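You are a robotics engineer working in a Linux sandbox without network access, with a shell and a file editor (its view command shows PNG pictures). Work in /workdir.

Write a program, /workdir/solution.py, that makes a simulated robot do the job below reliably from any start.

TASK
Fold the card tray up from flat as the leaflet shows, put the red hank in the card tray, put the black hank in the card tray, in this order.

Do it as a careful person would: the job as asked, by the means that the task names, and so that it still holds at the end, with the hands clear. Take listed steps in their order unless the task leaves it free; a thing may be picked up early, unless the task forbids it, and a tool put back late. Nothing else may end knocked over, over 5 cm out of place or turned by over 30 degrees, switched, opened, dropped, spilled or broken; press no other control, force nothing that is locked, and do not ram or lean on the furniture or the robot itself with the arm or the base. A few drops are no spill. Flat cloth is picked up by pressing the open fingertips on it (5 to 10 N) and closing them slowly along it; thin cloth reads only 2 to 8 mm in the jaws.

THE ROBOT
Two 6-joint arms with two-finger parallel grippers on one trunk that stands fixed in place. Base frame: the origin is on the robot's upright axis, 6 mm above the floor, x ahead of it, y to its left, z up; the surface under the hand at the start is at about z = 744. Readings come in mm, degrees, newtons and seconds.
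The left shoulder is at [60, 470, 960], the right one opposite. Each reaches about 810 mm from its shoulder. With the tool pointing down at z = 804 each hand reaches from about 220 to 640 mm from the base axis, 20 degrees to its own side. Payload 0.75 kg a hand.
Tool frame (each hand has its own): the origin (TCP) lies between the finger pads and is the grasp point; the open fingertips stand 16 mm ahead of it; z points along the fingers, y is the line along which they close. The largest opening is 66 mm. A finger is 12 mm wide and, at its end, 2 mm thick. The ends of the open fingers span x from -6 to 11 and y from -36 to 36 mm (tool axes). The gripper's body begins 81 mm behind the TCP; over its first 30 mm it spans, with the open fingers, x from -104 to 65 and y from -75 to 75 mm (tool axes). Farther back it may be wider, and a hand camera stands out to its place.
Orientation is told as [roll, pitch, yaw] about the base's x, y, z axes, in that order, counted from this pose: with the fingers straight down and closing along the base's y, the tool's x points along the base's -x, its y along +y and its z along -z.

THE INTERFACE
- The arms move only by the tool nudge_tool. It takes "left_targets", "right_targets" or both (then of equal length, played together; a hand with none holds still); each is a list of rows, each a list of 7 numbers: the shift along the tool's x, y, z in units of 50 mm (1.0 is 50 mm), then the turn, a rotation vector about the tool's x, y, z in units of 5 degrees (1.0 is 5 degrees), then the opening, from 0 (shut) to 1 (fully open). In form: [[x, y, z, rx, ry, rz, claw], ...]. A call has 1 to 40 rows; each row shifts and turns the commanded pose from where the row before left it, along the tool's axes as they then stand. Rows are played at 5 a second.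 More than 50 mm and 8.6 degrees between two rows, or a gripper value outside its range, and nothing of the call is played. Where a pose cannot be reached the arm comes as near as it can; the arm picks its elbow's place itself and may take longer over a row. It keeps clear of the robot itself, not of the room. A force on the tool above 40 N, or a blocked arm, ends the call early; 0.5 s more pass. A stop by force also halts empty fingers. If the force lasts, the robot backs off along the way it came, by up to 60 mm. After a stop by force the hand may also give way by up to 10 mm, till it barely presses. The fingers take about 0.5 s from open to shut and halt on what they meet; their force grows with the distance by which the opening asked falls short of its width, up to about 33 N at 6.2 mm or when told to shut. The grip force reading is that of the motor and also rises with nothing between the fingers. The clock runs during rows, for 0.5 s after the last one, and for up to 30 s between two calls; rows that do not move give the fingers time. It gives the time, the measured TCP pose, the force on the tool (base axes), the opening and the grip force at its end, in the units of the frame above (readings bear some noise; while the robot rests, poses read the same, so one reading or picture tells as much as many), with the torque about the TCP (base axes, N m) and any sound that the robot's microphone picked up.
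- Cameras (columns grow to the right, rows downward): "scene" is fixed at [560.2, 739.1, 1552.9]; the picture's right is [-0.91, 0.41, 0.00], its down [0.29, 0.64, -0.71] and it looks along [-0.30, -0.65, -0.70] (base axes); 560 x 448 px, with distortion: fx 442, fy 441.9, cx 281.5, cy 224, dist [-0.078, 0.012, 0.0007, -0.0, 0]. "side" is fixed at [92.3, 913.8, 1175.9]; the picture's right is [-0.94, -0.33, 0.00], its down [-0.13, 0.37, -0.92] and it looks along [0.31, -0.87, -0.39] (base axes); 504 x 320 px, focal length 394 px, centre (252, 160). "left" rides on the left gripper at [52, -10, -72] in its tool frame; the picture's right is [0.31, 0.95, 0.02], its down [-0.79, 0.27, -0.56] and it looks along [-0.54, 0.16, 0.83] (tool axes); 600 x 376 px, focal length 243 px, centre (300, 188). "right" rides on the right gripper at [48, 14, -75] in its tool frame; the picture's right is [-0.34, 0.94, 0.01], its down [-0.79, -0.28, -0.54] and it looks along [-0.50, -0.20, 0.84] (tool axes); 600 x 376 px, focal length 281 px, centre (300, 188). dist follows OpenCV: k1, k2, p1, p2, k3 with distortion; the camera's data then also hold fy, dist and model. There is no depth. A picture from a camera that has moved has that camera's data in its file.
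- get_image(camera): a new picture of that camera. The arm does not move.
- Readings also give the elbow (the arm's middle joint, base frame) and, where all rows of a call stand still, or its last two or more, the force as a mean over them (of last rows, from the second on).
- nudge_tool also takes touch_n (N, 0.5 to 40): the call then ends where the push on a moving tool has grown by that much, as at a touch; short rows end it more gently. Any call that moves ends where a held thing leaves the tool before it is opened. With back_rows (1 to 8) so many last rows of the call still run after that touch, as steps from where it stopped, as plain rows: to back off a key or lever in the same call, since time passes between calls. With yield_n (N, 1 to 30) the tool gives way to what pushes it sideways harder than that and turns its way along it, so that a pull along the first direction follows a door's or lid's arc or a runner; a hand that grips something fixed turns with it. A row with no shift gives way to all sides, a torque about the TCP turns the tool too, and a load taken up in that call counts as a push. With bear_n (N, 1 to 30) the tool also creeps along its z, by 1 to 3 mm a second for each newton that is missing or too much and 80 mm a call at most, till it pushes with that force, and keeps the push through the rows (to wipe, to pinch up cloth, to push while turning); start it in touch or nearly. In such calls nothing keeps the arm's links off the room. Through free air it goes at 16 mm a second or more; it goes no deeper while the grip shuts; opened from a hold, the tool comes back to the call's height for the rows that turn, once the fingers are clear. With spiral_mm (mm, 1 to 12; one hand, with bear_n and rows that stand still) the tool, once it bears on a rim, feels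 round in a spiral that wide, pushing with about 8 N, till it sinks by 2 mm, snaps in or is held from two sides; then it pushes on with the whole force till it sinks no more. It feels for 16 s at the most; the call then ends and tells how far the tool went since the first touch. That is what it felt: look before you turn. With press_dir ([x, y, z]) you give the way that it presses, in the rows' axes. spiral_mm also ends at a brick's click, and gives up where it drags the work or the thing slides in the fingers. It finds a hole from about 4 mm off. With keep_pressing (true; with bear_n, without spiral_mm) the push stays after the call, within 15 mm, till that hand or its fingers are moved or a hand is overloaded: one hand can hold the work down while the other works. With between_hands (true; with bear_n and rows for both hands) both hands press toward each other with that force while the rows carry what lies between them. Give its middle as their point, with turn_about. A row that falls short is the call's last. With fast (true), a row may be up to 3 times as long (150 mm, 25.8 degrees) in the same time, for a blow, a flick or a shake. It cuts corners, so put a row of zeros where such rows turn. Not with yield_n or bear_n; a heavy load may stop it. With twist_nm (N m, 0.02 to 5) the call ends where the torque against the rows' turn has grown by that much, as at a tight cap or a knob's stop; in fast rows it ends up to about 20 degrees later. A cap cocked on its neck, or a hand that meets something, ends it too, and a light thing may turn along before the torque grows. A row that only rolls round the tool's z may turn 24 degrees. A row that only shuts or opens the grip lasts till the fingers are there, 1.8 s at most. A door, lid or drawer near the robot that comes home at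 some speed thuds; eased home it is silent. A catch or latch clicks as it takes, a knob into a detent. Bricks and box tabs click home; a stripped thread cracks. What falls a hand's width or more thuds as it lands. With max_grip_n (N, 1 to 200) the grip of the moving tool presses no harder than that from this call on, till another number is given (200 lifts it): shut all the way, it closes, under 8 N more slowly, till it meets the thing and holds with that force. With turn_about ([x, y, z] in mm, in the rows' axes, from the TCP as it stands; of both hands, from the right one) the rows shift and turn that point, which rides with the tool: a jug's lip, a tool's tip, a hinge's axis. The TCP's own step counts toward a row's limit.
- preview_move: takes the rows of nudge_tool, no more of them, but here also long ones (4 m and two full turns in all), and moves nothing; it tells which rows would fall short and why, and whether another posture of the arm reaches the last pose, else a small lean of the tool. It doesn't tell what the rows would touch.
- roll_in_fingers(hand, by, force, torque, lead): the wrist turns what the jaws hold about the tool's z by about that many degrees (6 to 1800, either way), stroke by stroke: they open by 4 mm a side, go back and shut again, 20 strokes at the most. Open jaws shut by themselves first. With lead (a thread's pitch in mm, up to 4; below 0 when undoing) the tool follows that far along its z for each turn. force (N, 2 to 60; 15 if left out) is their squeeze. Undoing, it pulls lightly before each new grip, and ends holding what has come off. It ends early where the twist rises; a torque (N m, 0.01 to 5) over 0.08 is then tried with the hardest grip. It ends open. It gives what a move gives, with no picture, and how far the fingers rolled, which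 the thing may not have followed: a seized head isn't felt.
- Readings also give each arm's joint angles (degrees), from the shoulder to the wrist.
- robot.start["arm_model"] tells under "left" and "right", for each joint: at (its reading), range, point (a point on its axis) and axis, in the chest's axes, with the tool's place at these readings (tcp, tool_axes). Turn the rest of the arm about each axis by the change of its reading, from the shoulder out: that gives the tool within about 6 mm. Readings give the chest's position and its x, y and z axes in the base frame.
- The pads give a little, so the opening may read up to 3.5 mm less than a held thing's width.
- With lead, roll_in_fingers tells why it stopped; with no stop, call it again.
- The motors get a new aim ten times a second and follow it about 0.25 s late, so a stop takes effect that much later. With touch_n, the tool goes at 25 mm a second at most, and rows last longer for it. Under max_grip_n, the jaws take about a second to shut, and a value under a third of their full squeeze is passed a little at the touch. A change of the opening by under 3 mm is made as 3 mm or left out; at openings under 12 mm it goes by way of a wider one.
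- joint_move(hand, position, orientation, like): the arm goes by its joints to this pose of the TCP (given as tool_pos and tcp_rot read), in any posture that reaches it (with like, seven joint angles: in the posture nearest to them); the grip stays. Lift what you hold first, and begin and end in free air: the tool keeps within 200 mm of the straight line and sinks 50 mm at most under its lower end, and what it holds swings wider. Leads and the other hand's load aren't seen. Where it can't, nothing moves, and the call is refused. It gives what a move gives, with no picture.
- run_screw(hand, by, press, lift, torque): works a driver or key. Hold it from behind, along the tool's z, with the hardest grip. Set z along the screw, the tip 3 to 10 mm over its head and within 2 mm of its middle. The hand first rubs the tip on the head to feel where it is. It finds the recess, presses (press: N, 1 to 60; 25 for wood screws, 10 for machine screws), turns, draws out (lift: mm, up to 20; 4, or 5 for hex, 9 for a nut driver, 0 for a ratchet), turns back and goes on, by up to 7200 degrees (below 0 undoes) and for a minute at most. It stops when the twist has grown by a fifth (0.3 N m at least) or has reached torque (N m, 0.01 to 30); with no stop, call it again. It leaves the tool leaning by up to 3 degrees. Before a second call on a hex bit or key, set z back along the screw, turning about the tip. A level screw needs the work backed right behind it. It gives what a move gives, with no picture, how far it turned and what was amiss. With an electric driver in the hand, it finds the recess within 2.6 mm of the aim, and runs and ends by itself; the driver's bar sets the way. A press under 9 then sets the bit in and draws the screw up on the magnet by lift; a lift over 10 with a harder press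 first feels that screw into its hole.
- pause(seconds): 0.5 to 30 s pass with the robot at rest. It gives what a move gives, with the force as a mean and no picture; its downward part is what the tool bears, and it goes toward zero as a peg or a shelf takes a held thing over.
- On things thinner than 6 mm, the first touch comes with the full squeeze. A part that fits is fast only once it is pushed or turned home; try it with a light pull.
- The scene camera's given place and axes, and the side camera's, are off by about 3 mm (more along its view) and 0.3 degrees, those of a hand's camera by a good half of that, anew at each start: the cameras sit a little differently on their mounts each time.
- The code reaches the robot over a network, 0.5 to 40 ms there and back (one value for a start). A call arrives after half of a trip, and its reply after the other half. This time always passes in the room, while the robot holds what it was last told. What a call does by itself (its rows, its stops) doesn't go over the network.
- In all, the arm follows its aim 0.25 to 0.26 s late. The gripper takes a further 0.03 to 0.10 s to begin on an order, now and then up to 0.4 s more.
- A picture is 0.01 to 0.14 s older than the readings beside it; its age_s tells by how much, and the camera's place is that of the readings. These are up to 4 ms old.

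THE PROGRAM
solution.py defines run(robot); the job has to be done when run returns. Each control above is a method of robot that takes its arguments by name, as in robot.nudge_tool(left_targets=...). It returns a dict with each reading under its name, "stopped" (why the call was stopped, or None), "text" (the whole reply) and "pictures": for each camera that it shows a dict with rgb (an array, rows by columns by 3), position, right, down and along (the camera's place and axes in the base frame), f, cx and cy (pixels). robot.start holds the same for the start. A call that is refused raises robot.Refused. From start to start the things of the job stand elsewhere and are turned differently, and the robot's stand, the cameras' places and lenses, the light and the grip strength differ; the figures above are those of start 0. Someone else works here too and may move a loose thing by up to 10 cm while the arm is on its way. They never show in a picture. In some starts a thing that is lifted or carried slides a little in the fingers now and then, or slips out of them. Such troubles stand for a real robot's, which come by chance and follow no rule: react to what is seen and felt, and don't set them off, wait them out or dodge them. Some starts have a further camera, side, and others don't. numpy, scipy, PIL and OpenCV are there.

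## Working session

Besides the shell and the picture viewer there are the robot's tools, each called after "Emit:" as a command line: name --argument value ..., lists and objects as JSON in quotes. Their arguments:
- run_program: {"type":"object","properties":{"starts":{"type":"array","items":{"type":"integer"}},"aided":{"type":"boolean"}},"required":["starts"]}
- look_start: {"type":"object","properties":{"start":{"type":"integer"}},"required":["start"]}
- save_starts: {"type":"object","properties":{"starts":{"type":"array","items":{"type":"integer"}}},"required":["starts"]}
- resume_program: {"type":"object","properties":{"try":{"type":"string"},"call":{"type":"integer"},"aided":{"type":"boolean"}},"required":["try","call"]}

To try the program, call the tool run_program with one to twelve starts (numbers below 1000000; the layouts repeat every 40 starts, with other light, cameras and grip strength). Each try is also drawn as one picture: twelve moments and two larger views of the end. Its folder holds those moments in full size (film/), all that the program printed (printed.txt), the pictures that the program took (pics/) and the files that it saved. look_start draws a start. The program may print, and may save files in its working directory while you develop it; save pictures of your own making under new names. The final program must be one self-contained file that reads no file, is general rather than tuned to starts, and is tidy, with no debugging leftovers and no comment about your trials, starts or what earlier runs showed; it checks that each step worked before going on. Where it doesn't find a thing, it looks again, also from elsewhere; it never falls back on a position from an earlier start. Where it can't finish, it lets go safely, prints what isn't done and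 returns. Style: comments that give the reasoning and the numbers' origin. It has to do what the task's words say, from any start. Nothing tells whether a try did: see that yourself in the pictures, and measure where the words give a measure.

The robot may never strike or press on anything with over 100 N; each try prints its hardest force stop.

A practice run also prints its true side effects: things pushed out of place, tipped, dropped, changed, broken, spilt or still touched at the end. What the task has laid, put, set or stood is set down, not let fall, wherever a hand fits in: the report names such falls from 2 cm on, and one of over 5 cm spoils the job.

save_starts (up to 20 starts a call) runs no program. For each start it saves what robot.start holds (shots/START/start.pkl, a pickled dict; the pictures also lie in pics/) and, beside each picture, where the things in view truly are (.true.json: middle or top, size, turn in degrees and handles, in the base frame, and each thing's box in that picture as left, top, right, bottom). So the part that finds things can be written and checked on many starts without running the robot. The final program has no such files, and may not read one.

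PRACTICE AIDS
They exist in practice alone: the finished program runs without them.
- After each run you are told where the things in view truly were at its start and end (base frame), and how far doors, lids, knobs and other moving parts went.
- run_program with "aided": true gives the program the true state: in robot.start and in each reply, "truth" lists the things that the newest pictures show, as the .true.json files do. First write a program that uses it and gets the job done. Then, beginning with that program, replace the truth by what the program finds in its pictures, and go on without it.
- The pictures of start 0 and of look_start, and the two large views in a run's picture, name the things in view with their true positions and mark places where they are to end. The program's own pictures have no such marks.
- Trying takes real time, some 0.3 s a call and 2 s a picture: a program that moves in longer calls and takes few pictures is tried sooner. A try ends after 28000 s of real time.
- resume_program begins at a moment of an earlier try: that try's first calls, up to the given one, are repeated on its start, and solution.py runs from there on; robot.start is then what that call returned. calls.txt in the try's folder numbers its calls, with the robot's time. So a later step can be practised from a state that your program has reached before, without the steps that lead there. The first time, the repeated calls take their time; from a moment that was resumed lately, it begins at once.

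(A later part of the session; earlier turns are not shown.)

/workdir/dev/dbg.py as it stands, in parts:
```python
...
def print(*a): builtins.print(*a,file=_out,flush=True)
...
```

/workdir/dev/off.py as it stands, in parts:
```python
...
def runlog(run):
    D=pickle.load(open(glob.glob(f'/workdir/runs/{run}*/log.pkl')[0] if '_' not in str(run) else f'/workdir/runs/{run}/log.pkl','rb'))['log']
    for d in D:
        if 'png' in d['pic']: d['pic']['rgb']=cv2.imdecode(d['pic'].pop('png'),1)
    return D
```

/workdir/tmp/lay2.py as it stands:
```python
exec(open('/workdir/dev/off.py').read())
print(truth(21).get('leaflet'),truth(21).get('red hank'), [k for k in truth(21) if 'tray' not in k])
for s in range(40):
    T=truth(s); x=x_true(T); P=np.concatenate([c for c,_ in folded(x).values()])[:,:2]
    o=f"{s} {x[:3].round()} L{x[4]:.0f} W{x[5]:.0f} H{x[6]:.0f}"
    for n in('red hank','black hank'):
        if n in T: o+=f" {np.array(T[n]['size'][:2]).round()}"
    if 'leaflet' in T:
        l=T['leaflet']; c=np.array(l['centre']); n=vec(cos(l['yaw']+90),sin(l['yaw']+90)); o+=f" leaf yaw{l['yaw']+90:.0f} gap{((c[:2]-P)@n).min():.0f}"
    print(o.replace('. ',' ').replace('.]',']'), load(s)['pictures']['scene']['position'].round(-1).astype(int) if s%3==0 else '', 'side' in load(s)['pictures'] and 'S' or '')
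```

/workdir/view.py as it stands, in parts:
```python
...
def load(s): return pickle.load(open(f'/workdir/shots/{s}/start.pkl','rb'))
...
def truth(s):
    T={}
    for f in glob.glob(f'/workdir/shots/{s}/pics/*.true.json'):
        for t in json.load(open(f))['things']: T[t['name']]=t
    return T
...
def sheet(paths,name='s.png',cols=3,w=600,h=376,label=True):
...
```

```bash
cd /workdir && cat dev/off.py view.py && python tmp/lay2.py | head -50 && ls runs | tail -8 && ls runs/047_start0 && cat runs/047_start0/out.txt | cut -c1-250 | tail -30
```

```text
import sys,glob,pickle,time
sys.path.insert(0,'/workdir')
from view import load,truth,save,sheet
for _f in sorted(glob.glob('/workdir/src/*.py')): exec(compile(open(_f).read(),_f,'exec'))
np.set_printoptions(precision=1,suppress=True,linewidth=200)
NAMES={'front wall':7,'back wall':8,'right front ear':9,'left front ear':10,'right back ear':11,'left back ear':12,'right outer wall':13,'right wall top':14,'right inner wall':15,'left outer wall':16,'left wall top':17,'left inner wall':18}
def x_true(T):
    x=np.zeros(UNKNOWNS); c=T['card tray']; x[:4]=*c['centre'][:2],(c['yaw']+180)%180-90,c['foot_top_z'][0]; x[4:6]=c['size'][:2]
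    P=lambda n:np.array(T['card tray '+n]['pivot'])
    hs=[np.linalg.norm(P(e+' wall top')-P(e+' outer wall')) for e in SIDE if f'card tray {e} wall top' in T and f'card tray {e} outer wall' in T]
    x[6]=np.mean(hs) if hs else .27*x[4]
    for n,i in NAMES.items():
        if 'card tray '+n in T: x[i]=T['card tray '+n]['now']
    return x
def overlay(shot,rgb,x,k=1,col=(0,0,255)):
    im=cv2.resize(rgb,None,fx=k,fy=k,interpolation=cv2.INTER_CUBIC); cam=shot.camera(x)
    for c,n in folded(x).values():
        if ((c-cam[0])@cam[1][:,2]).min()>10: cv2.polylines(im,[np.round(((shot.project(cam,c+n*1.5)+.5)*k-.5)*8).astype(np.int32)],True,col,1,cv2.LINE_AA,3)
    return im
def runlog(run):
    D=pickle.load(open(glob.glob(f'/workdir/runs/{run}*/log.pkl')[0] if '_' not in str(run) else f'/workdir/runs/{run}/log.pkl','rb'))['log']
    for d in D:
        if 'png' in d['pic']: d['pic']['rgb']=cv2.imdecode(d['pic'].pop('png'),1)
    return D
import sys,pickle,cv2,numpy as np
def load(s): return pickle.load(open(f'/workdir/shots/{s}/start.pkl','rb'))
def save(name,rgb,scale=1):
    if scale!=1: rgb=cv2.resize(rgb,None,fx=scale,fy=scale,interpolation=cv2.INTER_CUBIC)
    cv2.imwrite('/workdir/tmp/'+name,rgb[...,::-1])
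import json,glob
def truth(s):
    T={}
    for f in glob.glob(f'/workdir/shots/{s}/pics/*.true.json'):
        for t in json.load(open(f))['things']: T[t['name']]=t
    return T
def pic(path):
    d=json.load(open(path.replace('.png','.json')))
    d={k:(np.array(v) if isinstance(v,list) else v) for k,v in d.items()}
    d['rgb']=cv2.imread(path)[...,::-1].copy(); return d
def sheet(paths,name='s.png',cols=3,w=600,h=376,label=True):
    ims=[]
    for p in paths:
        im=cv2.imread(p)[...,::-1].copy() if isinstance(p,str) else p
        k=min(w/im.shape[1],h/im.shape[0]); im=cv2.resize(im,None,fx=k,fy=k,interpolation=cv2.INTER_CUBIC if k>1 else cv2.INTER_AREA)
        c=np.zeros((h,w,3),np.uint8); c[:im.shape[0],:im.shape[1]]=im[:h,:w]
        if isinstance(p,str) and label: cv2.putText(c,p.split('/')[-1][:-4],(4,16),0,0.55,(255,255,0),1,cv2.LINE_AA)
        ims.append(c)
    while len(ims)%cols: ims.append(np.zeros((h,w,3),np.uint8))
    save(name,np.vstack([np.hstack(ims[i:i+cols]) for i in range(0,len(ims),cols)]))
if __name__=='__main__':
    a=sys.argv[1:]
    sheet(a[3:],cols=int(a[0]),w=int(a[1]),h=int(a[2]))
def proj(c,P):
    d=np.asarray(P,float)-c['position']; z=d@c['along']; x=d@c['right']/z; y=d@c['down']/z
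    if 'dist' in c:
        k1,k2,p1,p2,k3=c['dist']; r=x*x+y*y; k=1+r*(k1+r*(k2+r*k3)); x,y=x*k+2*p1*x*y+p2*(r+2*x*x),y*k+p1*(r+2*y*y)+2*p2*x*y
    return np.stack([c['cx']+c['f']*x,c['cy']+c.get('fy',c['f'])*y],-1)
None {'name': 'red hank', 'centre': [358.0, 352.0, 756.0], 'size': [126.0, 45.0, 23.0], 'yaw': -6.0, 'tilt': 0, 'foot_top_z': [745.0, 768.0], 'box': [430, 1, 540, 141]} ['red hank', 'black hank']
0 [456  -8  -8] L203 W144 H56 [126  45] [126  45] [ 560  740 1550] S
1 [ 444 -141   25] L211 W138 H52 [119  43] [119  43]  S
2 [451  11 -11] L199 W156 H55 [130  47] [130  47]  S
3 [500 -20   2] L197 W154 H63 [121  43] [121  43] [ 800  960 1650] S
4 [372 -37 -15] L209 W156 H63 [128  46] [128  46]  S
5 [386  10 -21] L223 W140 H59 [132  48] [132  48]  S
6 [424 -84   2] L230 W138 H57 [123  44] [123  44] [-180 -580 1970] S
7 [314  37   7] L227 W153 H62 [133  48] [133  48]  S
8 [434 -30  -8] L223 W141 H56 [125  45] [125  45]  S
9 [413 -55   3] L236 W154 H55 [132  47] [132  47] leaf yaw5 gap181 [ 560 1010 1470] S
10 [447  -6  12] L216 W148 H55 [134  48] [134  48]  S
11 [404 -43  -5] L206 W150 H60 [129  46] [129  46]  S
12 [413 -61 -23] L232 W132 H52 [123  44] [123  44] leaf yaw-5 gap180 [ 130  860 1600] S
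13 [390  18  -7] L222 W145 H61 [120  43] [120  43]  S
14 [437 -59   5] L227 W151 H63 [126  45] [126  45]  S
15 [398 -43   9] L238 W157 H60 [120  43] [120  43] [ 790  820 1780] S
16 [320  69  29] L213 W151 H60 [130  47] [130  47]  S
17 [344  -8  40] L237 W154 H58 [121  43] [121  43]  S
18 [ 347 -134   10] L205 W154 H53 [129  46] [129  46] leaf yaw-2 gap140 [ 630  540 1520] S
19 [ 354 -110    8] L198 W154 H55 [130  47] [130  47]  S
20 [374  26  11] L212 W157 H58 [125  45] [125  45]  S
21 [367  19   3] L233 W142 H54 [126  45] [126  45] [ 250  790 1380] S
22 [353 -31 -13] L216 W146 H63 [139  50] [139  50]  S
23 [385 -21   4] L234 W147 H53 [124  45] [124  45]  S
24 [406 -26  44] L211 W150 H56 [139  50] [139  50] leaf yaw51 gap202 [-270  220 1730] S
25 [ 431 -123   20] L203 W147 H57 [126  45] [126  45]  S
26 [422 -76  27] L211 W146 H56 [126  45] [126  45] leaf yaw4 gap159  S
27 [420  13 -18] L204 W138 H53 [121  43] [121  43] [-260  420 1420] S
28 [359 -20 -10] L229 W144 H60 [124  45] [124  45]  S
29 [ 335 -168  -36] L200 W136 H52 [122  44] [122  44] leaf yaw15 gap108  S
30 [387 -97  17] L205 W151 H58 [121  44] [121  44] [ 640  680 1340] S
31 [402  26 -10] L235 W140 H58 [125  45] [125  45]  S
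32 [341  25  22] L238 W156 H56 [130  47] [130  47]  S
33 [377 -31 -30] L223 W143 H63 [122  44] [122  44] [ 350  780 1380] S
34 [448  27   1] L217 W150 H58 [126  45] [126  45] leaf yaw2 gap108  S
35 [ 401 -117   11] L217 W155 H58 [133  48] [133  48]  S
36 [393  21   6] L219 W151 H59 [124  45] [124  45] [-390 -500 1830] S
37 [484 -21  -4] L197 W152 H54 [130  47] [130  47]  S
38 [468  -5 -11] L206 W149 H53 [124  45] [124  45]  S
39 [400  46 -17] L217 W139 H56 [126  45] [126  45] [  20 1010 1530] S
040_start0
041_start0
042_start0
043_start0
044_start0
045_start0
046_start0
047_start0
calls.txt
film
film.png
log.pkl
out.txt
pics
printed.txt
solution.py
(array([25,  0]), 8.9, 9.0) 1 [ 0.1 98.7 25.8] [-1. -5. -2.] F86 B85 lb90 rf72 rb82 Lo90 Lt70 Li110 | 391,-4,746 y-2 t0
(array([21,  0]), 8.9, 9.4) 2 [ 0.7 98.7 25.2] [-12.   8.   6.] F86 B85 lb90 rf72 rb82 Lo90 Lt73 Li107 | 391,-4,746 y-2 t0
   >> 3 ['heard: click, click']
(array([17,  0]), 9.2, 9.8) 3 [ 4.9 98.2 22.5] [-9.  6. 10.] F87 B87 lb90 rf72 rb82 Lo90 Lt79 Li101 | 391,-5,746 y-2 t0
(array([13,  0]), 9.5, 7.1) 4 [ 8.7 98.5 16.4] [-2.  2.  9.] F88 B88 lb90 rf72 rb82 Lo90 Lt80 Li101 | 391,-5,746 y-2 t0
(array([13,  0]), 8.4) 5 [ 8.6 98.4 16.1] [ 2. -2.  8.] F88 B88 lb90 rf72 rb82 Lo90 Lt80 Li101 | 391,-5,746 y-2 t0
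(array([13,  0]), 8.4) 6 [ 8.5 98.4 16.1] [ 14. -11.  12.] F88 B88 lb90 rf72 rb82 Lo90 Lt80 Li100 | 391,-5,746 y-2 t0
(array([13, 16]), 16.5) 7 [-13.9 101.1   2. ] [ 1. -0.  1.] F88 B88 lb90 rf72 rb82 Lo90 Lt80 Li99 | 391,-5,746 y-2 t0
(array([15, 30]), 30.5) 8 [ -2.4 102.4  10.6] [-3.  3.  2.] F88 B88 lb90 rf72 rb82 Lo90 Lt80 Li99 | 391,-5,746 y-2 t0
(array([75.9, 30. ]), 30.5) 9 [ 1.6 98.  77.2] [ 3. -2. -2.] F88 B88 lb90 rf72 rb82 Lo90 Lt80 Li99 | 391,-5,746 y-2 t0
dict_keys(['stopped', 'time', 'left_tool_pos', 'left_tcp_rot', 'left_wrist_force', 'left_wrist_torque', 'left_finger_gap', 'left_grasp_force', 'left_joint angles', 'left_elbow', 'right_tool_pos', 'right_tcp_rot', 'right_wrist_force', 'right_still pre
look 13 [389.71, -4.62, -2.06] [(157, np.float64(0.29)), (145, np.float64(0.25)), (20, np.float64(0.25))] [0, 0, 6, 6] F88 B88 lb90 rf72 rb82 Lo90 Lt80 Li99 | 391,-5,746 y-2 t0
```

View /workdir/start0/pics/000_scene.png

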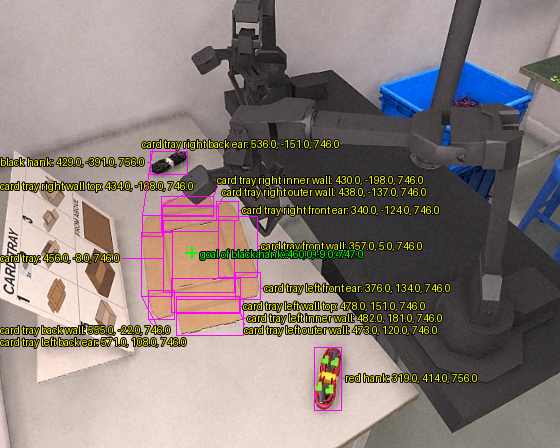

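```bash
cd /workdir && cat tmp/lay.py && python tmp/lay.py; ls -t tmp | head
```

```text
exec(open('/workdir/dev/off.py').read())
ims=[]
for s in range(40):
    st=load(s); T=truth(s); x=x_true(T)
    sh=Shot('scene',st['pictures']['scene'],st,{})
    im=np.dstack([from_above(sh,x,st['pictures']['scene']['rgb'][...,k].astype(float),x[3],5)[0] for k in range(3)]).astype(np.uint8).copy()
    P=lambda p:np.round((np.array(p)[...,1::-1]-(-700,100))/5).astype(np.int32)
    y=x.copy(); y[:3]=385,0,0
    for c,n in folded(y).values(): cv2.polylines(im,[P(c)],True,(0,0,255),1)
    im=np.ascontiguousarray(im[::-1,::-1][:,20:-20]); cv2.putText(im,str(s),(2,12),0,.45,(255,255,0),1); ims.append(im)
sheet(ims,cols=6,w=300,h=163)
s.png
lay2.py
lay.py
018_start0.x
018_start47.x
018_start7.x
fing.pkl
018_start0.fit
018_start47.fit
018_start7.fit
```

View /workdir/runs/047_start0/film.png

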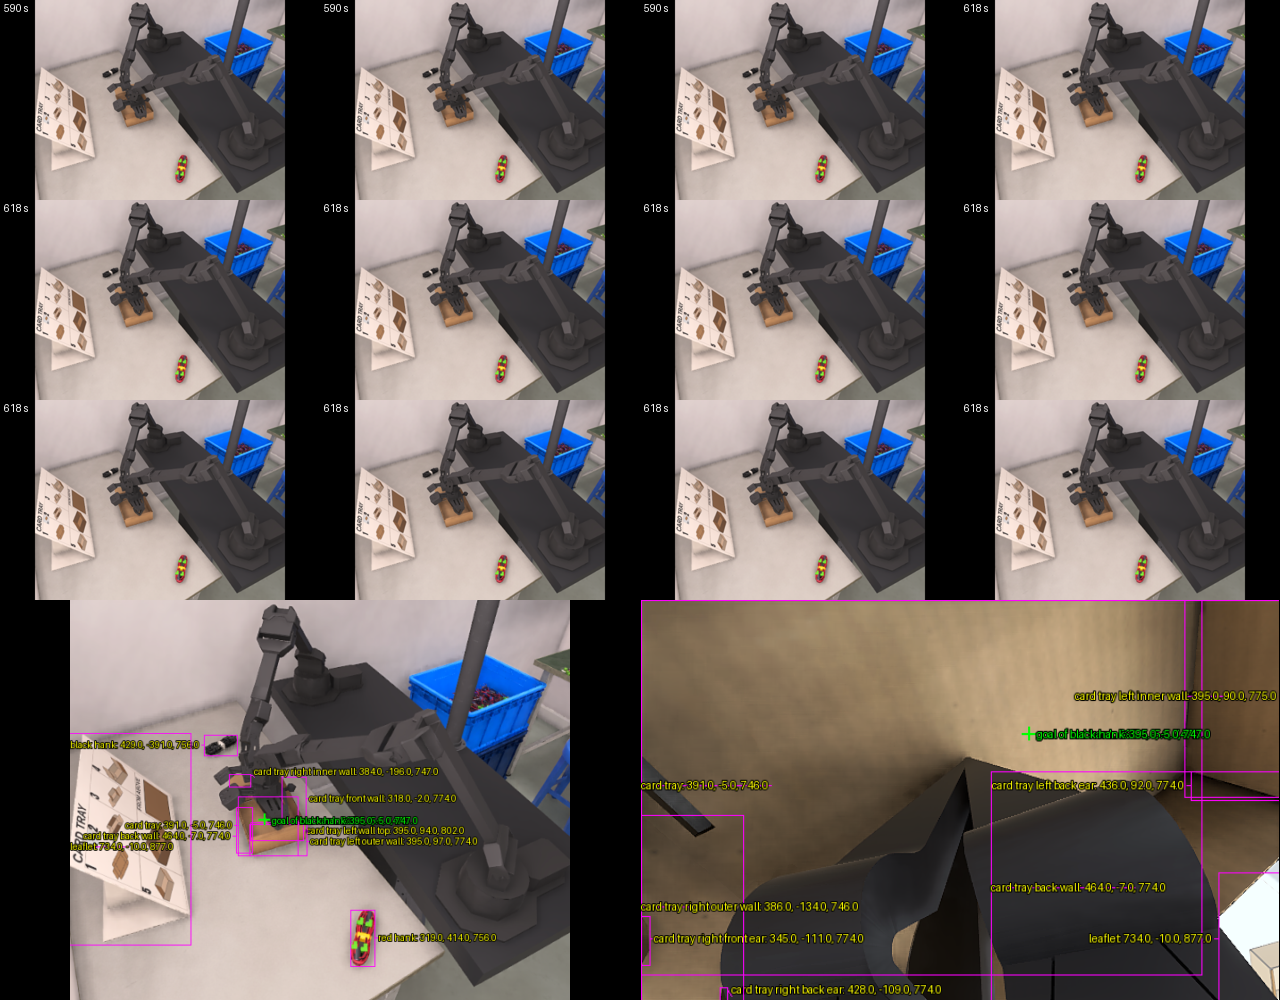

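View /workdir/tmp/s.png

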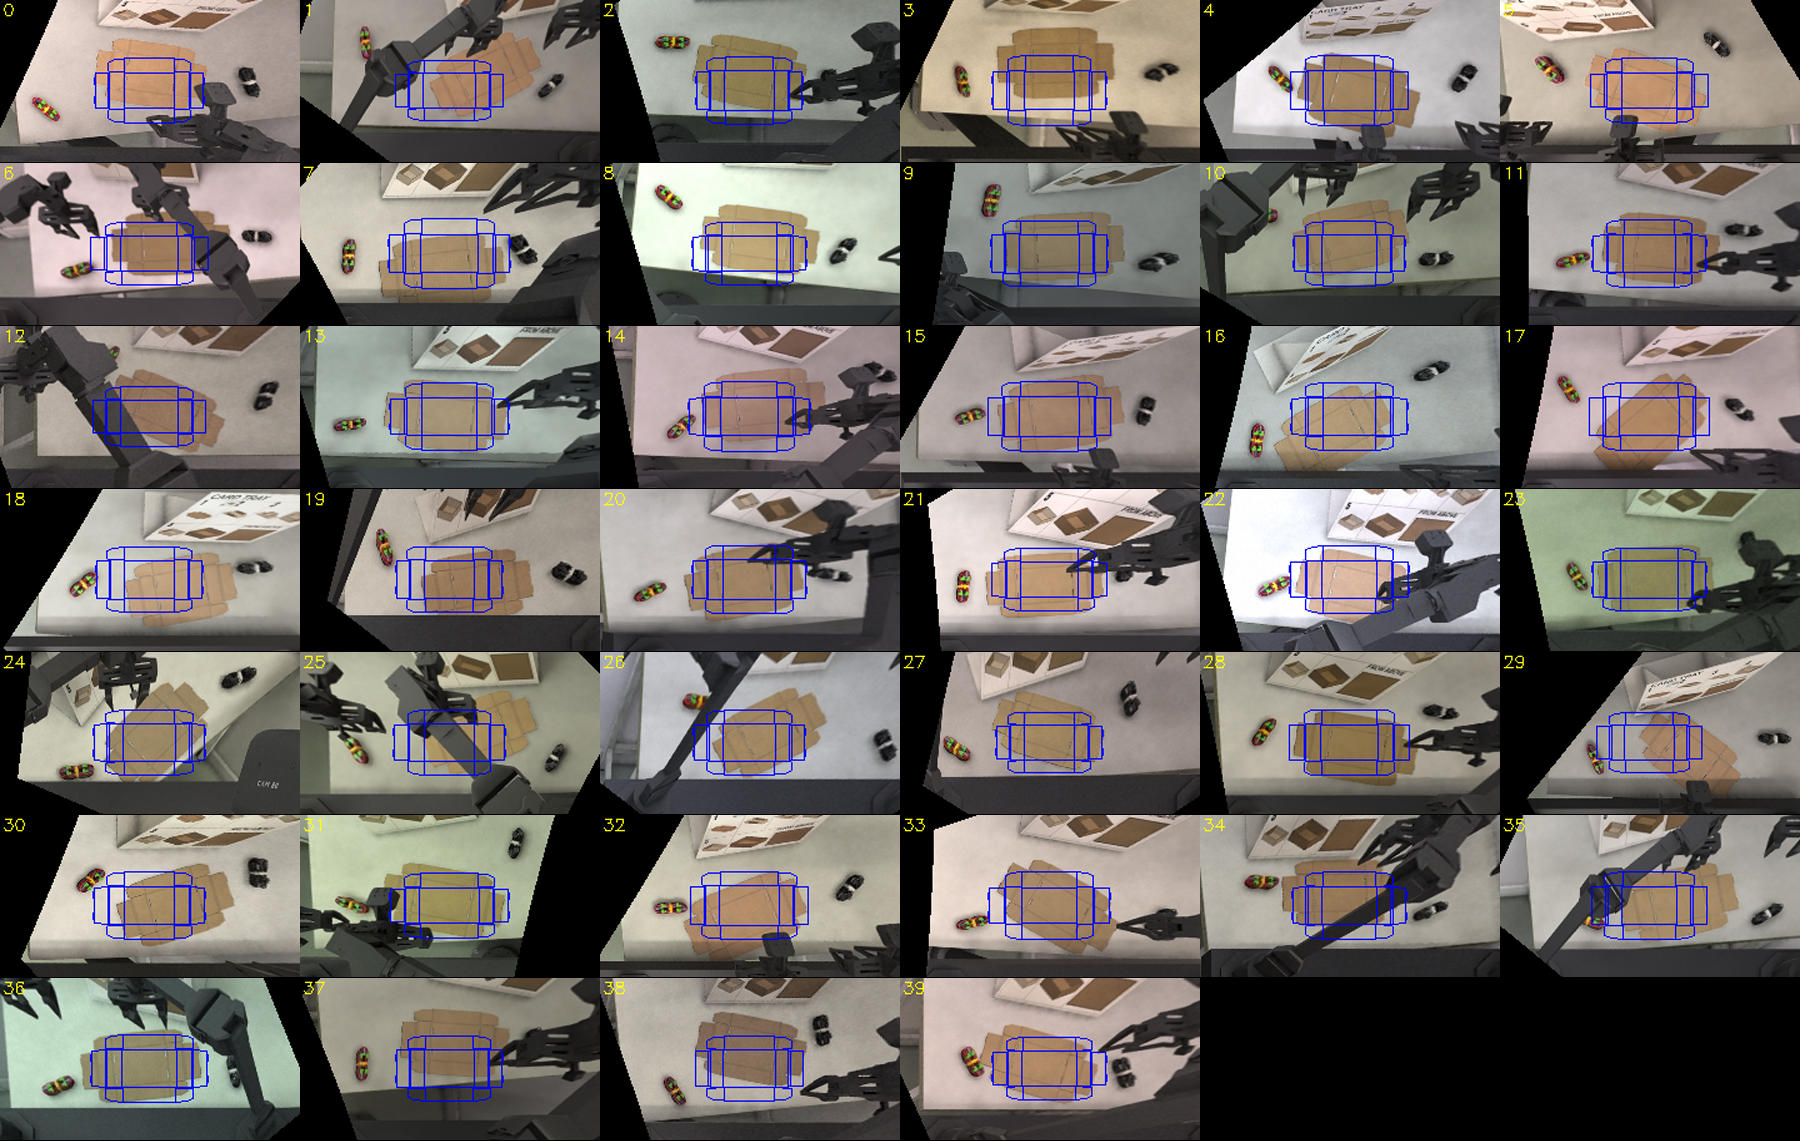

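```bash
cd /workdir && cat > tmp/leaf.py <<'E'
exec(open('/workdir/dev/off.py').read())
ims=[]
for s in (24,27,36,6):
    st=load(s); T=truth(s)
    import json
    for f in glob.glob(f'/workdir/shots/{s}/pics/*scene.true.json'):
        for t in json.load(open(f))['things']:
            if t['name']=='leaflet':
                l,tp,r,b=t['box']; ims.append(st['pictures']['scene']['rgb'][max(tp,0):b,max(l,0):r].copy())
    if len(ims)<1+(24,27,36,6).index(s): ims.append(st['pictures']['scene']['rgb'][:230,100:460].copy())
sheet(ims,cols=2,w=600,h=380)
T=runlog('047_start0')[-1]['T']
for k in ('card tray','card tray left inner wall','card tray left wall top','red hank'): print(T.get(k))
E
python tmp/leaf.py; tail -3 runs/047_start0/calls.txt | cut -c1-200; ls -la --time-style=full-iso runs/043_start0 runs/044_start0 | cut -c30-
```

```text
{'name': 'card tray', 'centre': [391.0, -5.0, 746.0], 'size': [203.0, 144.0, 3.0], 'yaw': -92.0, 'tilt': 0, 'foot_top_z': [744.0, 747.0]}
{'name': 'card tray left inner wall', 'centre': [395.0, 90.0, 775.0], 'handles': [[395.0, 90.0, 756.0]], 'moves': 'turns', 'axis': [1.0, -0.04, 0.0], 'pivot': [395.0, 91.0, 803.0], 'now': 98.7, 'shut_open': [90.0, 0.0]}
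{'name': 'card tray left wall top', 'centre': [395.0, 94.0, 802.0], 'moves': 'turns', 'axis': [1.0, -0.04, 0.0], 'pivot': [395.0, 97.0, 802.0], 'now': 80.5, 'shut_open': [90.0, 0.0]}
{'name': 'red hank', 'centre': [319.0, 414.0, 756.0], 'size': [126.0, 45.0, 23.0], 'yaw': -129.0, 'tilt': 0, 'foot_top_z': [744.0, 767.0]}
332 618.2 s get_image
333 618.2 s get_image
334 618.3 s get_image


4096 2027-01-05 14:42:04.057703394 +0000 .
4096 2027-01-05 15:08:45.853770955 +0000 ..
6180 1970-01-01 00:00:00.000000000 +0000 calls.txt
4096 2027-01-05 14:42:04.041703393 +0000 film
9837 1970-01-01 00:00:00.000000000 +0000 film.png
4456 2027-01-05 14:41:50.997702843 +0000 log.pkl
8001 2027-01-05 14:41:50.781702834 +0000 out.txt
4096 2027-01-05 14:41:50.693504048 +0000 pics
   0 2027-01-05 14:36:18.835664095 +0000 printed.txt
3500 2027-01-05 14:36:18.552449532 +0000 solution.py



4096 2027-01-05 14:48:29.673719658 +0000 .
4096 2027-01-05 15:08:45.853770955 +0000 ..
6617 1970-01-01 00:00:00.000000000 +0000 calls.txt
4096 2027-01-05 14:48:29.645719657 +0000 film
9844 1970-01-01 00:00:00.000000000 +0000 film.png
9711 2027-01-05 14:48:06.696629486 +0000 log.pkl
3394 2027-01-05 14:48:06.585718685 +0000 out.txt
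4096 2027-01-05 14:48:06.496706503 +0000 pics
   0 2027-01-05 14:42:20.509704088 +0000 printed.txt
3590 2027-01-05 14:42:20.233961587 +0000 solution.py
```

View /workdir/tmp/s.png

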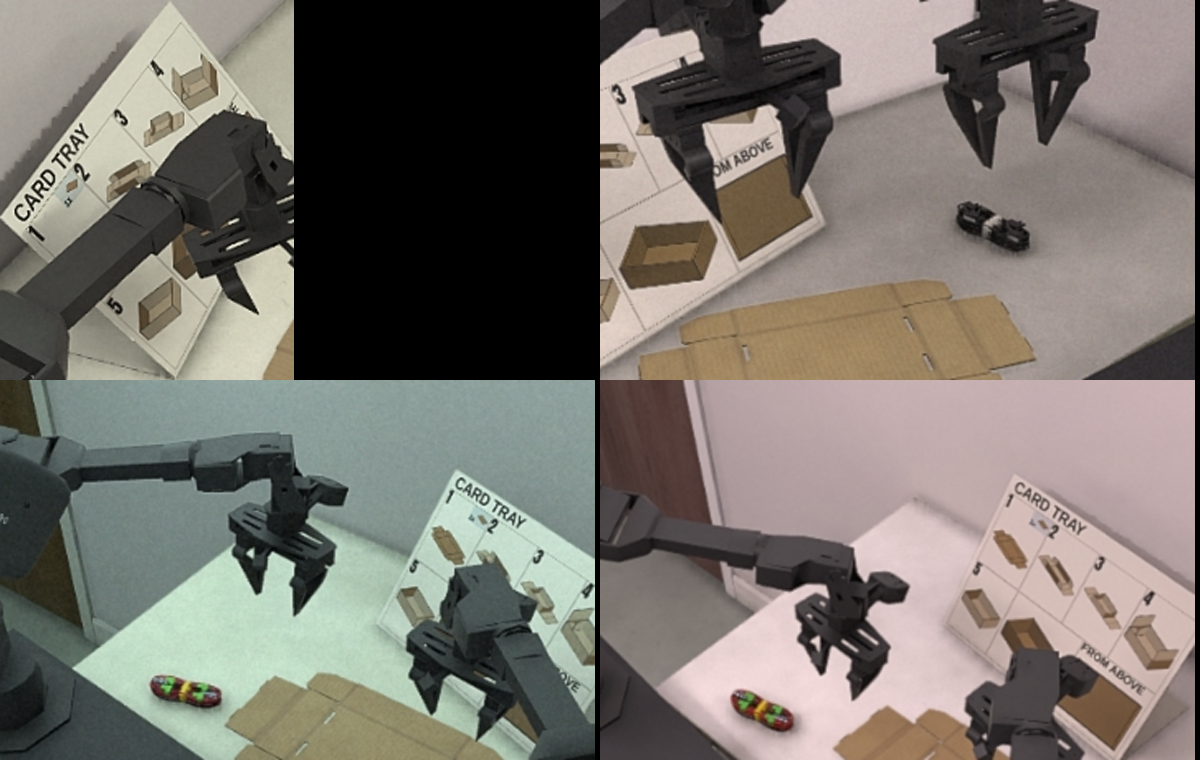

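```bash
cd /workdir && cp -r src src_proto
grep -h ">>" runs/*/out.txt | sed -E 's/[0-9.-]+/N/g' | cut -c1-200 | sort | uniq -c | sort -rn | head -30; python - <<'E'
exec(open('/workdir/dev/off.py').read())
for c in ('red hank','black hank'):
    A=np.array([truth(s)[c]['centre'] for s in range(40) if c in truth(s)]); print(c,len(A),A.min(0),A.max(0))
print([ (s,'side' in load(s)['pictures']) for s in (40,41,47,64,69,80)])
E
sed -n 1,75p runs/043_start0/out.txt | sed -E 's/np.float64//g; s/array//g' | cut -c1-150
```

```text
     22    >> ['stops so far: N, the hardest at N N']
      7    >> N ['stopped in row N (left hand): the force on the tool passed its limit at N N (the readings are from after the stop); the commanded pose is now the measured one']
      7    >> N ['right hand out of reach, approached as far as the arm can: row N (row N: the arm would meet the other arm; short by N mm and N degrees)']
      6    >> N ["left hand out of reach, approached as far as the arm can: row N (row N: the arm would meet the robot's body; short by N mm and N degrees)"]
      4    >> ["left hand out of reach, approached as far as the arm can: row N (row N: the arm would meet the robot's body; short by N mm and N degrees)"]
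      3    >> N ['stopped in row N (right hand): the arm was blocked; the commanded pose is now the measured one']
      2    >> ['right hand out of reach, approached as far as the arm can: row N (row N: joint N at its end (N is at the shoulder); short by N mm and N degrees)']
      1    >> N ['stopped in row N (right hand): the force on the tool passed its limit at N N (the readings are from after the stop) (hand on the other arm); the commanded pose is now th']
      1    >> N ['stopped in row N (left hand): the held thing left the tool; the commanded pose is now the measured one']
      1    >> N ['left hand out of reach, approached as far as the arm can: row N (row N: the arm would meet the other arm; short by N mm and N degrees)']
      1    >> N ['heard: click, click']
      1    >> N ["right hand out of reach, approached as far as the arm can: row N (row N: the arm would meet the robot's body; short by N mm and N degrees)"]
red hank 40 [251. 181. 752.] [601. 414. 770.]
black hank 40 [ 325. -522.  752.] [ 626. -266.  770.]
[(40, True), (41, True), (47, True), (64, True), (69, True), (80, True)]
hold 6 [-19.7 -40.    2.1] [-11.   2.  22.] F84 lf-8 rf-8 | 387,0,746 y-1 t0
down 9 [132.7 -70.3   1.7] [ 8.  3. -0.] F84 lf-8 rf-8 | 387,0,746 y-1 t0
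load 11 [128.7 -69.8   1.7] [ 9. -1.  1.] F84 lf-8 rf-8 | 387,0,746 y-1 t0
press 12 [128.4 -69.7   1.8] [14.  2. -2.] F84 lf-8 rf-8 | 387,0,746 y-1 t0
('up', 8, (55.7)) 13 [127.6 -69.5   9.8] [14.  3. -4.] F84 B8 lf-8 rf-8 | 387,0,746 y-1 t0
('up', 17, (56.0)) 14 [126.1 -69.8  17.9] [15.  4. -4.] F84 B16 lf-8 rf-8 | 387,0,746 y-1 t0
('up', 37, (30.5)) 15 [ 97.  -55.7  20. ] [ 7.  4. -2.] F84 B2 lf-8 rf-8 | 387,0,746 y-1 t0
free 16 [106.2 -56.8  31.2] [-4. -2.  0.] F84 B2 lf-8 rf-8 | 387,0,746 y-1 t0
look 20 [386.72, 1.78, -0.27] [(149, (0.34)), (141, (0.43)), (20, (1.74)), (31, (0.91))] [3, 0, 10, 2] F84 B2 lf-8 rf-8 | 387,0,746 y-1 t0
down 23 [130.5 -71.7   1.6] [ 8.  3. -1.] F84 B2 lf-8 rf-8 | 387,0,746 y-1 t0
load 25 [127.5 -70.5   1.6] [ 9. -1.  0.] F84 B2 lf-8 rf-8 | 387,0,746 y-1 t0
press 26 [127.2 -70.5   1.7] [13.  2. -1.] F84 B2 lf-8 rf-8 | 387,0,746 y-1 t0
('up', 12, (56.1)) 27 [126.1 -70.4  11.7] [14.  3. -4.] F84 B12 lf-8 rf-8 | 387,0,746 y-1 t0
('up', 20, (55.8)) 28 [123.7 -70.6  19.2] [14.  5. -4.] F84 B20 lf-8 rf-8 | 387,0,746 y-1 t0
('up', 32, (56.4)) 29 [119.2 -70.7  29.7] [15.  3. -2.] F84 B32 lf-8 rf-8 | 387,0,746 y-1 t0
back 31 [124.1 -70.4  19.3] [ 1. -5.  2.] F84 B20 lf-8 rf-8 | 387,0,746 y-1 t0
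eased 32 [134.1 -79.1  16.7] [-5. -3.  1.] F84 B16 lf-8 rf-8 | 387,0,746 y-1 t0
free 33 [145.5 -81.5  14.3] [-4. -3.  0.] F84 B16 lf-8 rf-8 | 387,0,746 y-1 t0
look 37 [387.5, 1.85, -0.17] [(148, (0.32)), (133, (0.44)), (17, (1.39)), (33, (0.7))] [3, 0, 11, 0] F84 B16 lf-8 rf-8 | 387,0,746 y-1 t0
down 40 [127.8 -72.1   1.7] [ 7.  3. -1.] F84 B16 lf-8 rf-8 | 388,0,746 y-1 t0
load 42 [125.9 -72.2   1.9] [9. 2. 2.] F84 B16 lf-8 rf-8 | 388,0,746 y-1 t0
press 43 [124.5 -72.1   1.8] [7. 1. 0.] F84 B16 lf-8 rf-8 | 388,0,746 y-1 t0
('up', 26, (54.2)) 44 [119.4 -72.1  10.4] [11.  3. -4.] F84 B25 lf-8 rf-8 | 388,0,746 y-1 t0
('up', 33, (54.5)) 45 [116.5 -72.3  15.9] [11.  6. -4.] F84 B32 lf-8 rf-8 | 388,0,746 y-1 t0
('up', 42, (54.8)) 46 [111.1 -72.3  23.4] [12.  4. -2.] F84 B42 lf-8 rf-8 | 388,0,746 y-1 t0
('up', 50, (54.5)) 47 [105.6 -72.9  28.4] [10.  6. -2.] F84 B49 lf-8 rf-8 | 388,0,746 y-1 t0
('up', 59, (53.8)) 48 [ 98.7 -73.3  32.5] [11.  3. -1.] F84 B58 lf-8 rf-8 | 388,0,746 y-1 t0
back 50 [114.1 -72.1  15.6] [-3. -3.  2.] F84 B36 lf-8 rf-8 | 388,0,746 y-1 t0
eased 51 [116.  -70.6  15. ] [-5. -3.  2.] F84 B33 lf-8 rf-8 | 388,0,746 y-1 t0
free 52 [122.7 -69.1  17.5] [-6. -2.  2.] F84 B31 lf-8 rf-8 | 388,0,746 y-1 t0
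look 56 [388.14, 2.35, -0.19] [(147, (0.44)), (140, (0.52)), (18, (1.01)), (33, (0.48))] [3, 0, 8, 0] F84 B31 lf-8 rf-8 | 388,0,746 y-1 t0
hold 61 [ 4.5 33.8  2. ] [-5. -0. 22.] F84 B31 lf-8 rf-8 | 388,0,746 y-1 t0
80 64 [ 84.3 -46.5  40.3] [ 9.  7. -3.] F84 B76 lf-8 rf-8 | 388,-1,746 y-1 t0
(100, ([ 1.6,  0.9, -1. , -1.2,  2. ,  2. ])) 65 [ 69.6 -48.2  41.4] [ 8.  5. -1.] F84 B93 lf-8 rf-8 | 388,-1,746 y-1 t0
(120, ([ 2.5,  1. , -1. , -1.3,  2. ,  2. ])) 66 [ 55.1 -48.4  38.1] [8. 1. 2.] F84 B116 lf-8 rf-8 | 388,-1,746 y-1 t0
(135, ([ 3.3,  1. , -1. , -1.3,  2. ,  2. ])) 67 [ 44.1 -48.5  31.3] [10.  1.  1.] F84 B134 lf-8 rf-8 | 388,-1,746 y-1 t0
(141, ([ 3.9,  1. , -1. , -1.2,  2. ,  2. ])) 68 [ 43.2 -45.8  30.2] [ 3. -8.  6.] F84 B136 lf-8 lb-3 rf-8 rb-3 | 388,-1,746 y-1 t0
(142, ([ 4.4,  1. , -1. , -1. ,  2. ,  1.9])) 69 [ 42.2 -44.3  29.8] [ 5. -6.  4.] F84 B138 lf-8 lb-6 rf-8 rb-6 | 388,-1,746 y-1 t0
held 70 [ 42.2 -44.3  29.8] [ 5. -6.  4.] F84 B139 lf-8 lb-8 rf-8 rb-8 | 388,0,746 y-1 t0
off 71 [ 50.9 -16.3  60.9] [-1.  0. -2.] F84 B84 lf-8 rf-8 | 388,0,746 y-1 t0
look 78 [387.36, 1.24, -0.62] [(146, (0.28)), (143, (0.35)), (77, (0.69)), (31, (0.51))] [43, 0, 1, 5] F84 B82 lf-8 rf-8 | 388,0,746 y-1 t0
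[387.359, 1.242, -0.618, 745.13, 203.809, 141.566, 55.918, 83.7, 82.4, -8.2, -8.2, -1.3, -1.3, 0.0, 0.1, -0.0, 0.0, 0.1, -0.0]
45 81 [ -43.  -128.9   14.8] [-2. -4.  1.] F82 B82 lf-8 rf16 | 371,15,746 y14 t0
120 82 [-30.9 -78.3  14.5] [-3. -4.  2.] F88 B82 lf-8 rf87 | 356,29,746 y21 t0
135 83 [-40.9 -68.1  14.1] [-2. -4.  0.] F87 B82 lf-8 rf101 | 349,32,746 y21 t0
145 84 [-47.3 -64.1  14. ] [-2. -4.  2.] F87 B82 lf-8 rf110 | 345,32,746 y21 t0
off 86 [ -35.6 -102.4   80.7] [ 1. -0. -3.] F84 B82 lf-8 rf58 | 344,38,746 y21 t0
45 89 [  43.  -128.9   13.2] [ 4.  4. -2.] F84 B82 lf-8 rf58 | 344,38,746 y21 t0
120 90 [ 33.4 -77.2  17.5] [-4. -4.  0.] F84 B82 lf-8 rf58 | 344,38,746 y21 t0
135 91 [ 42.2 -67.6  14.2] [-4. -4.  0.] F84 B82 lf-8 rf58 | 344,38,746 y21 t0
145 92 [ 45.1 -64.1  13.1] [-4. -5.  1.] F84 B82 lf-8 rf58 | 344,38,746 y21 t0
off 94 [  32.7 -102.8   81.8] [ 0.  1. -2.] F84 B82 lf-8 rf58 | 344,38,746 y21 t0
look 100 [374.02, 37.37, 9.01] [(45, (0.92)), (20, (1.19)), (2, (1.19))] [181, 182, 80, 53] F84 B82 lf-8 rf58 | 344,38,746 y21 t0
45 103 [-43.1 124.4  18.3] [-1.  2.  1.] F84 B82 lf-8 rf58 | 344,38,746 y21 t0
120 104 [-33.1  78.6  14.5] [-2.  3.  1.] F84 B82 lf-8 rf58 | 344,38,746 y21 t0
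135 105 [-39.9  70.   13.6] [-1.  3.  1.] F84 B82 lf-8 rf58 | 344,38,746 y21 t0
145 106 [-46.8  64.   13.4] [0. 2. 1.] F84 B82 lf-8 rf58 | 344,38,746 y21 t0
off 108 [-34.5 102.7  83.4] [ 0.  0. -3.] F84 B82 lf-8 rf58 | 344,38,746 y21 t0
45 111 [ 44.3 130.8  13.8] [ 3. -3. -2.] F84 B82 lf-8 rf58 | 343,38,746 y21 t0
120 112 [36.2 76.8 15.4] [-2.  2.  0.] F84 B83 lf-8 rf58 | 333,24,746 y24 t0
135 113 [40.  67.5 13.9] [-2.  3.  1.] F84 B83 lf-8 rf58 | 331,21,746 y24 t0
145 114 [46.3 64.  13.1] [-2.  4.  0.] F84 B82 lf-8 rf58 | 331,21,746 y24 t0
off 116 [ 31.5 104.3  81.7] [ 0. -0. -3.] F84 B82 lf-8 rf58 | 330,21,746 y24 t0
look 122 [329.5, 22.53, 24.64] [(153, (0.35)), (167, (0.19)), (81, (0.26)), (54, (0.24))] [35, 0, 3, 0] F84 B82 lf-8 rf58 | 330,21,746 y24 t0
[329.497, 22.53, 24.638, 745.13, 203.809, 141.566, 55.918, 84.2, 82.4, 58.5, -8.2, -1.1, -0.9, 0.3, 0.1, -0.0, 0.0, 0.1, -0.0]
   >> 123 ["left hand out of reach, approached as far as the arm can: row 10 (row 10: the arm would meet the robot's body; short by 9.0 mm and 2.0 deg
   >> 124 ["left hand out of reach, approached as far as the arm can: row 1 (row 1: the arm would meet the robot's body; short by 18.0 mm and 2.0 degr
('pinch', 1.9) 127 [-76.1 -37.1  30.4] [-3. -2.  1.] F84 B82 lf-8 rf58 | 329,20,747 y24 t0
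rolled 128 [-58.5 -35.   70. ] [-3. -2.  0.] F85 B82 lf-8 rf58 | 334,25,766 y25 t16
   >> 129 ["left hand out of reach, approached as far as the arm can: row 1 (row 1: the arm would meet the robot's body; short by 8.0 mm and 2.0 degre
under 129 [-45.2 182.1  72.4] [ 0. -3. -2.] F85 B82 lf-8 rf58 | 333,25,766 y25 t16
down 131 [-75.3 -37.1  29.3] [ 1.  0. 12.] F83 B82 lf-8 rf58 | 329,22,746 y25 t0
   >> 132 ["left hand out of reach, approached as far as the arm can: row 1 (row 1: the arm would meet the robot's body; short by 9.0 mm and 2.0 degre
up 132 [-45.2 182.1  72.4] [ 2. -3. -2.] F83 B82 lf-8 rf58 | 329,22,746 y25 t0
   >> 134 ["left hand out of reach, approached as far as the arm can: row 12 (row 12: the arm would meet the robot's body; short by 7.0 mm and 0.0 deg
```

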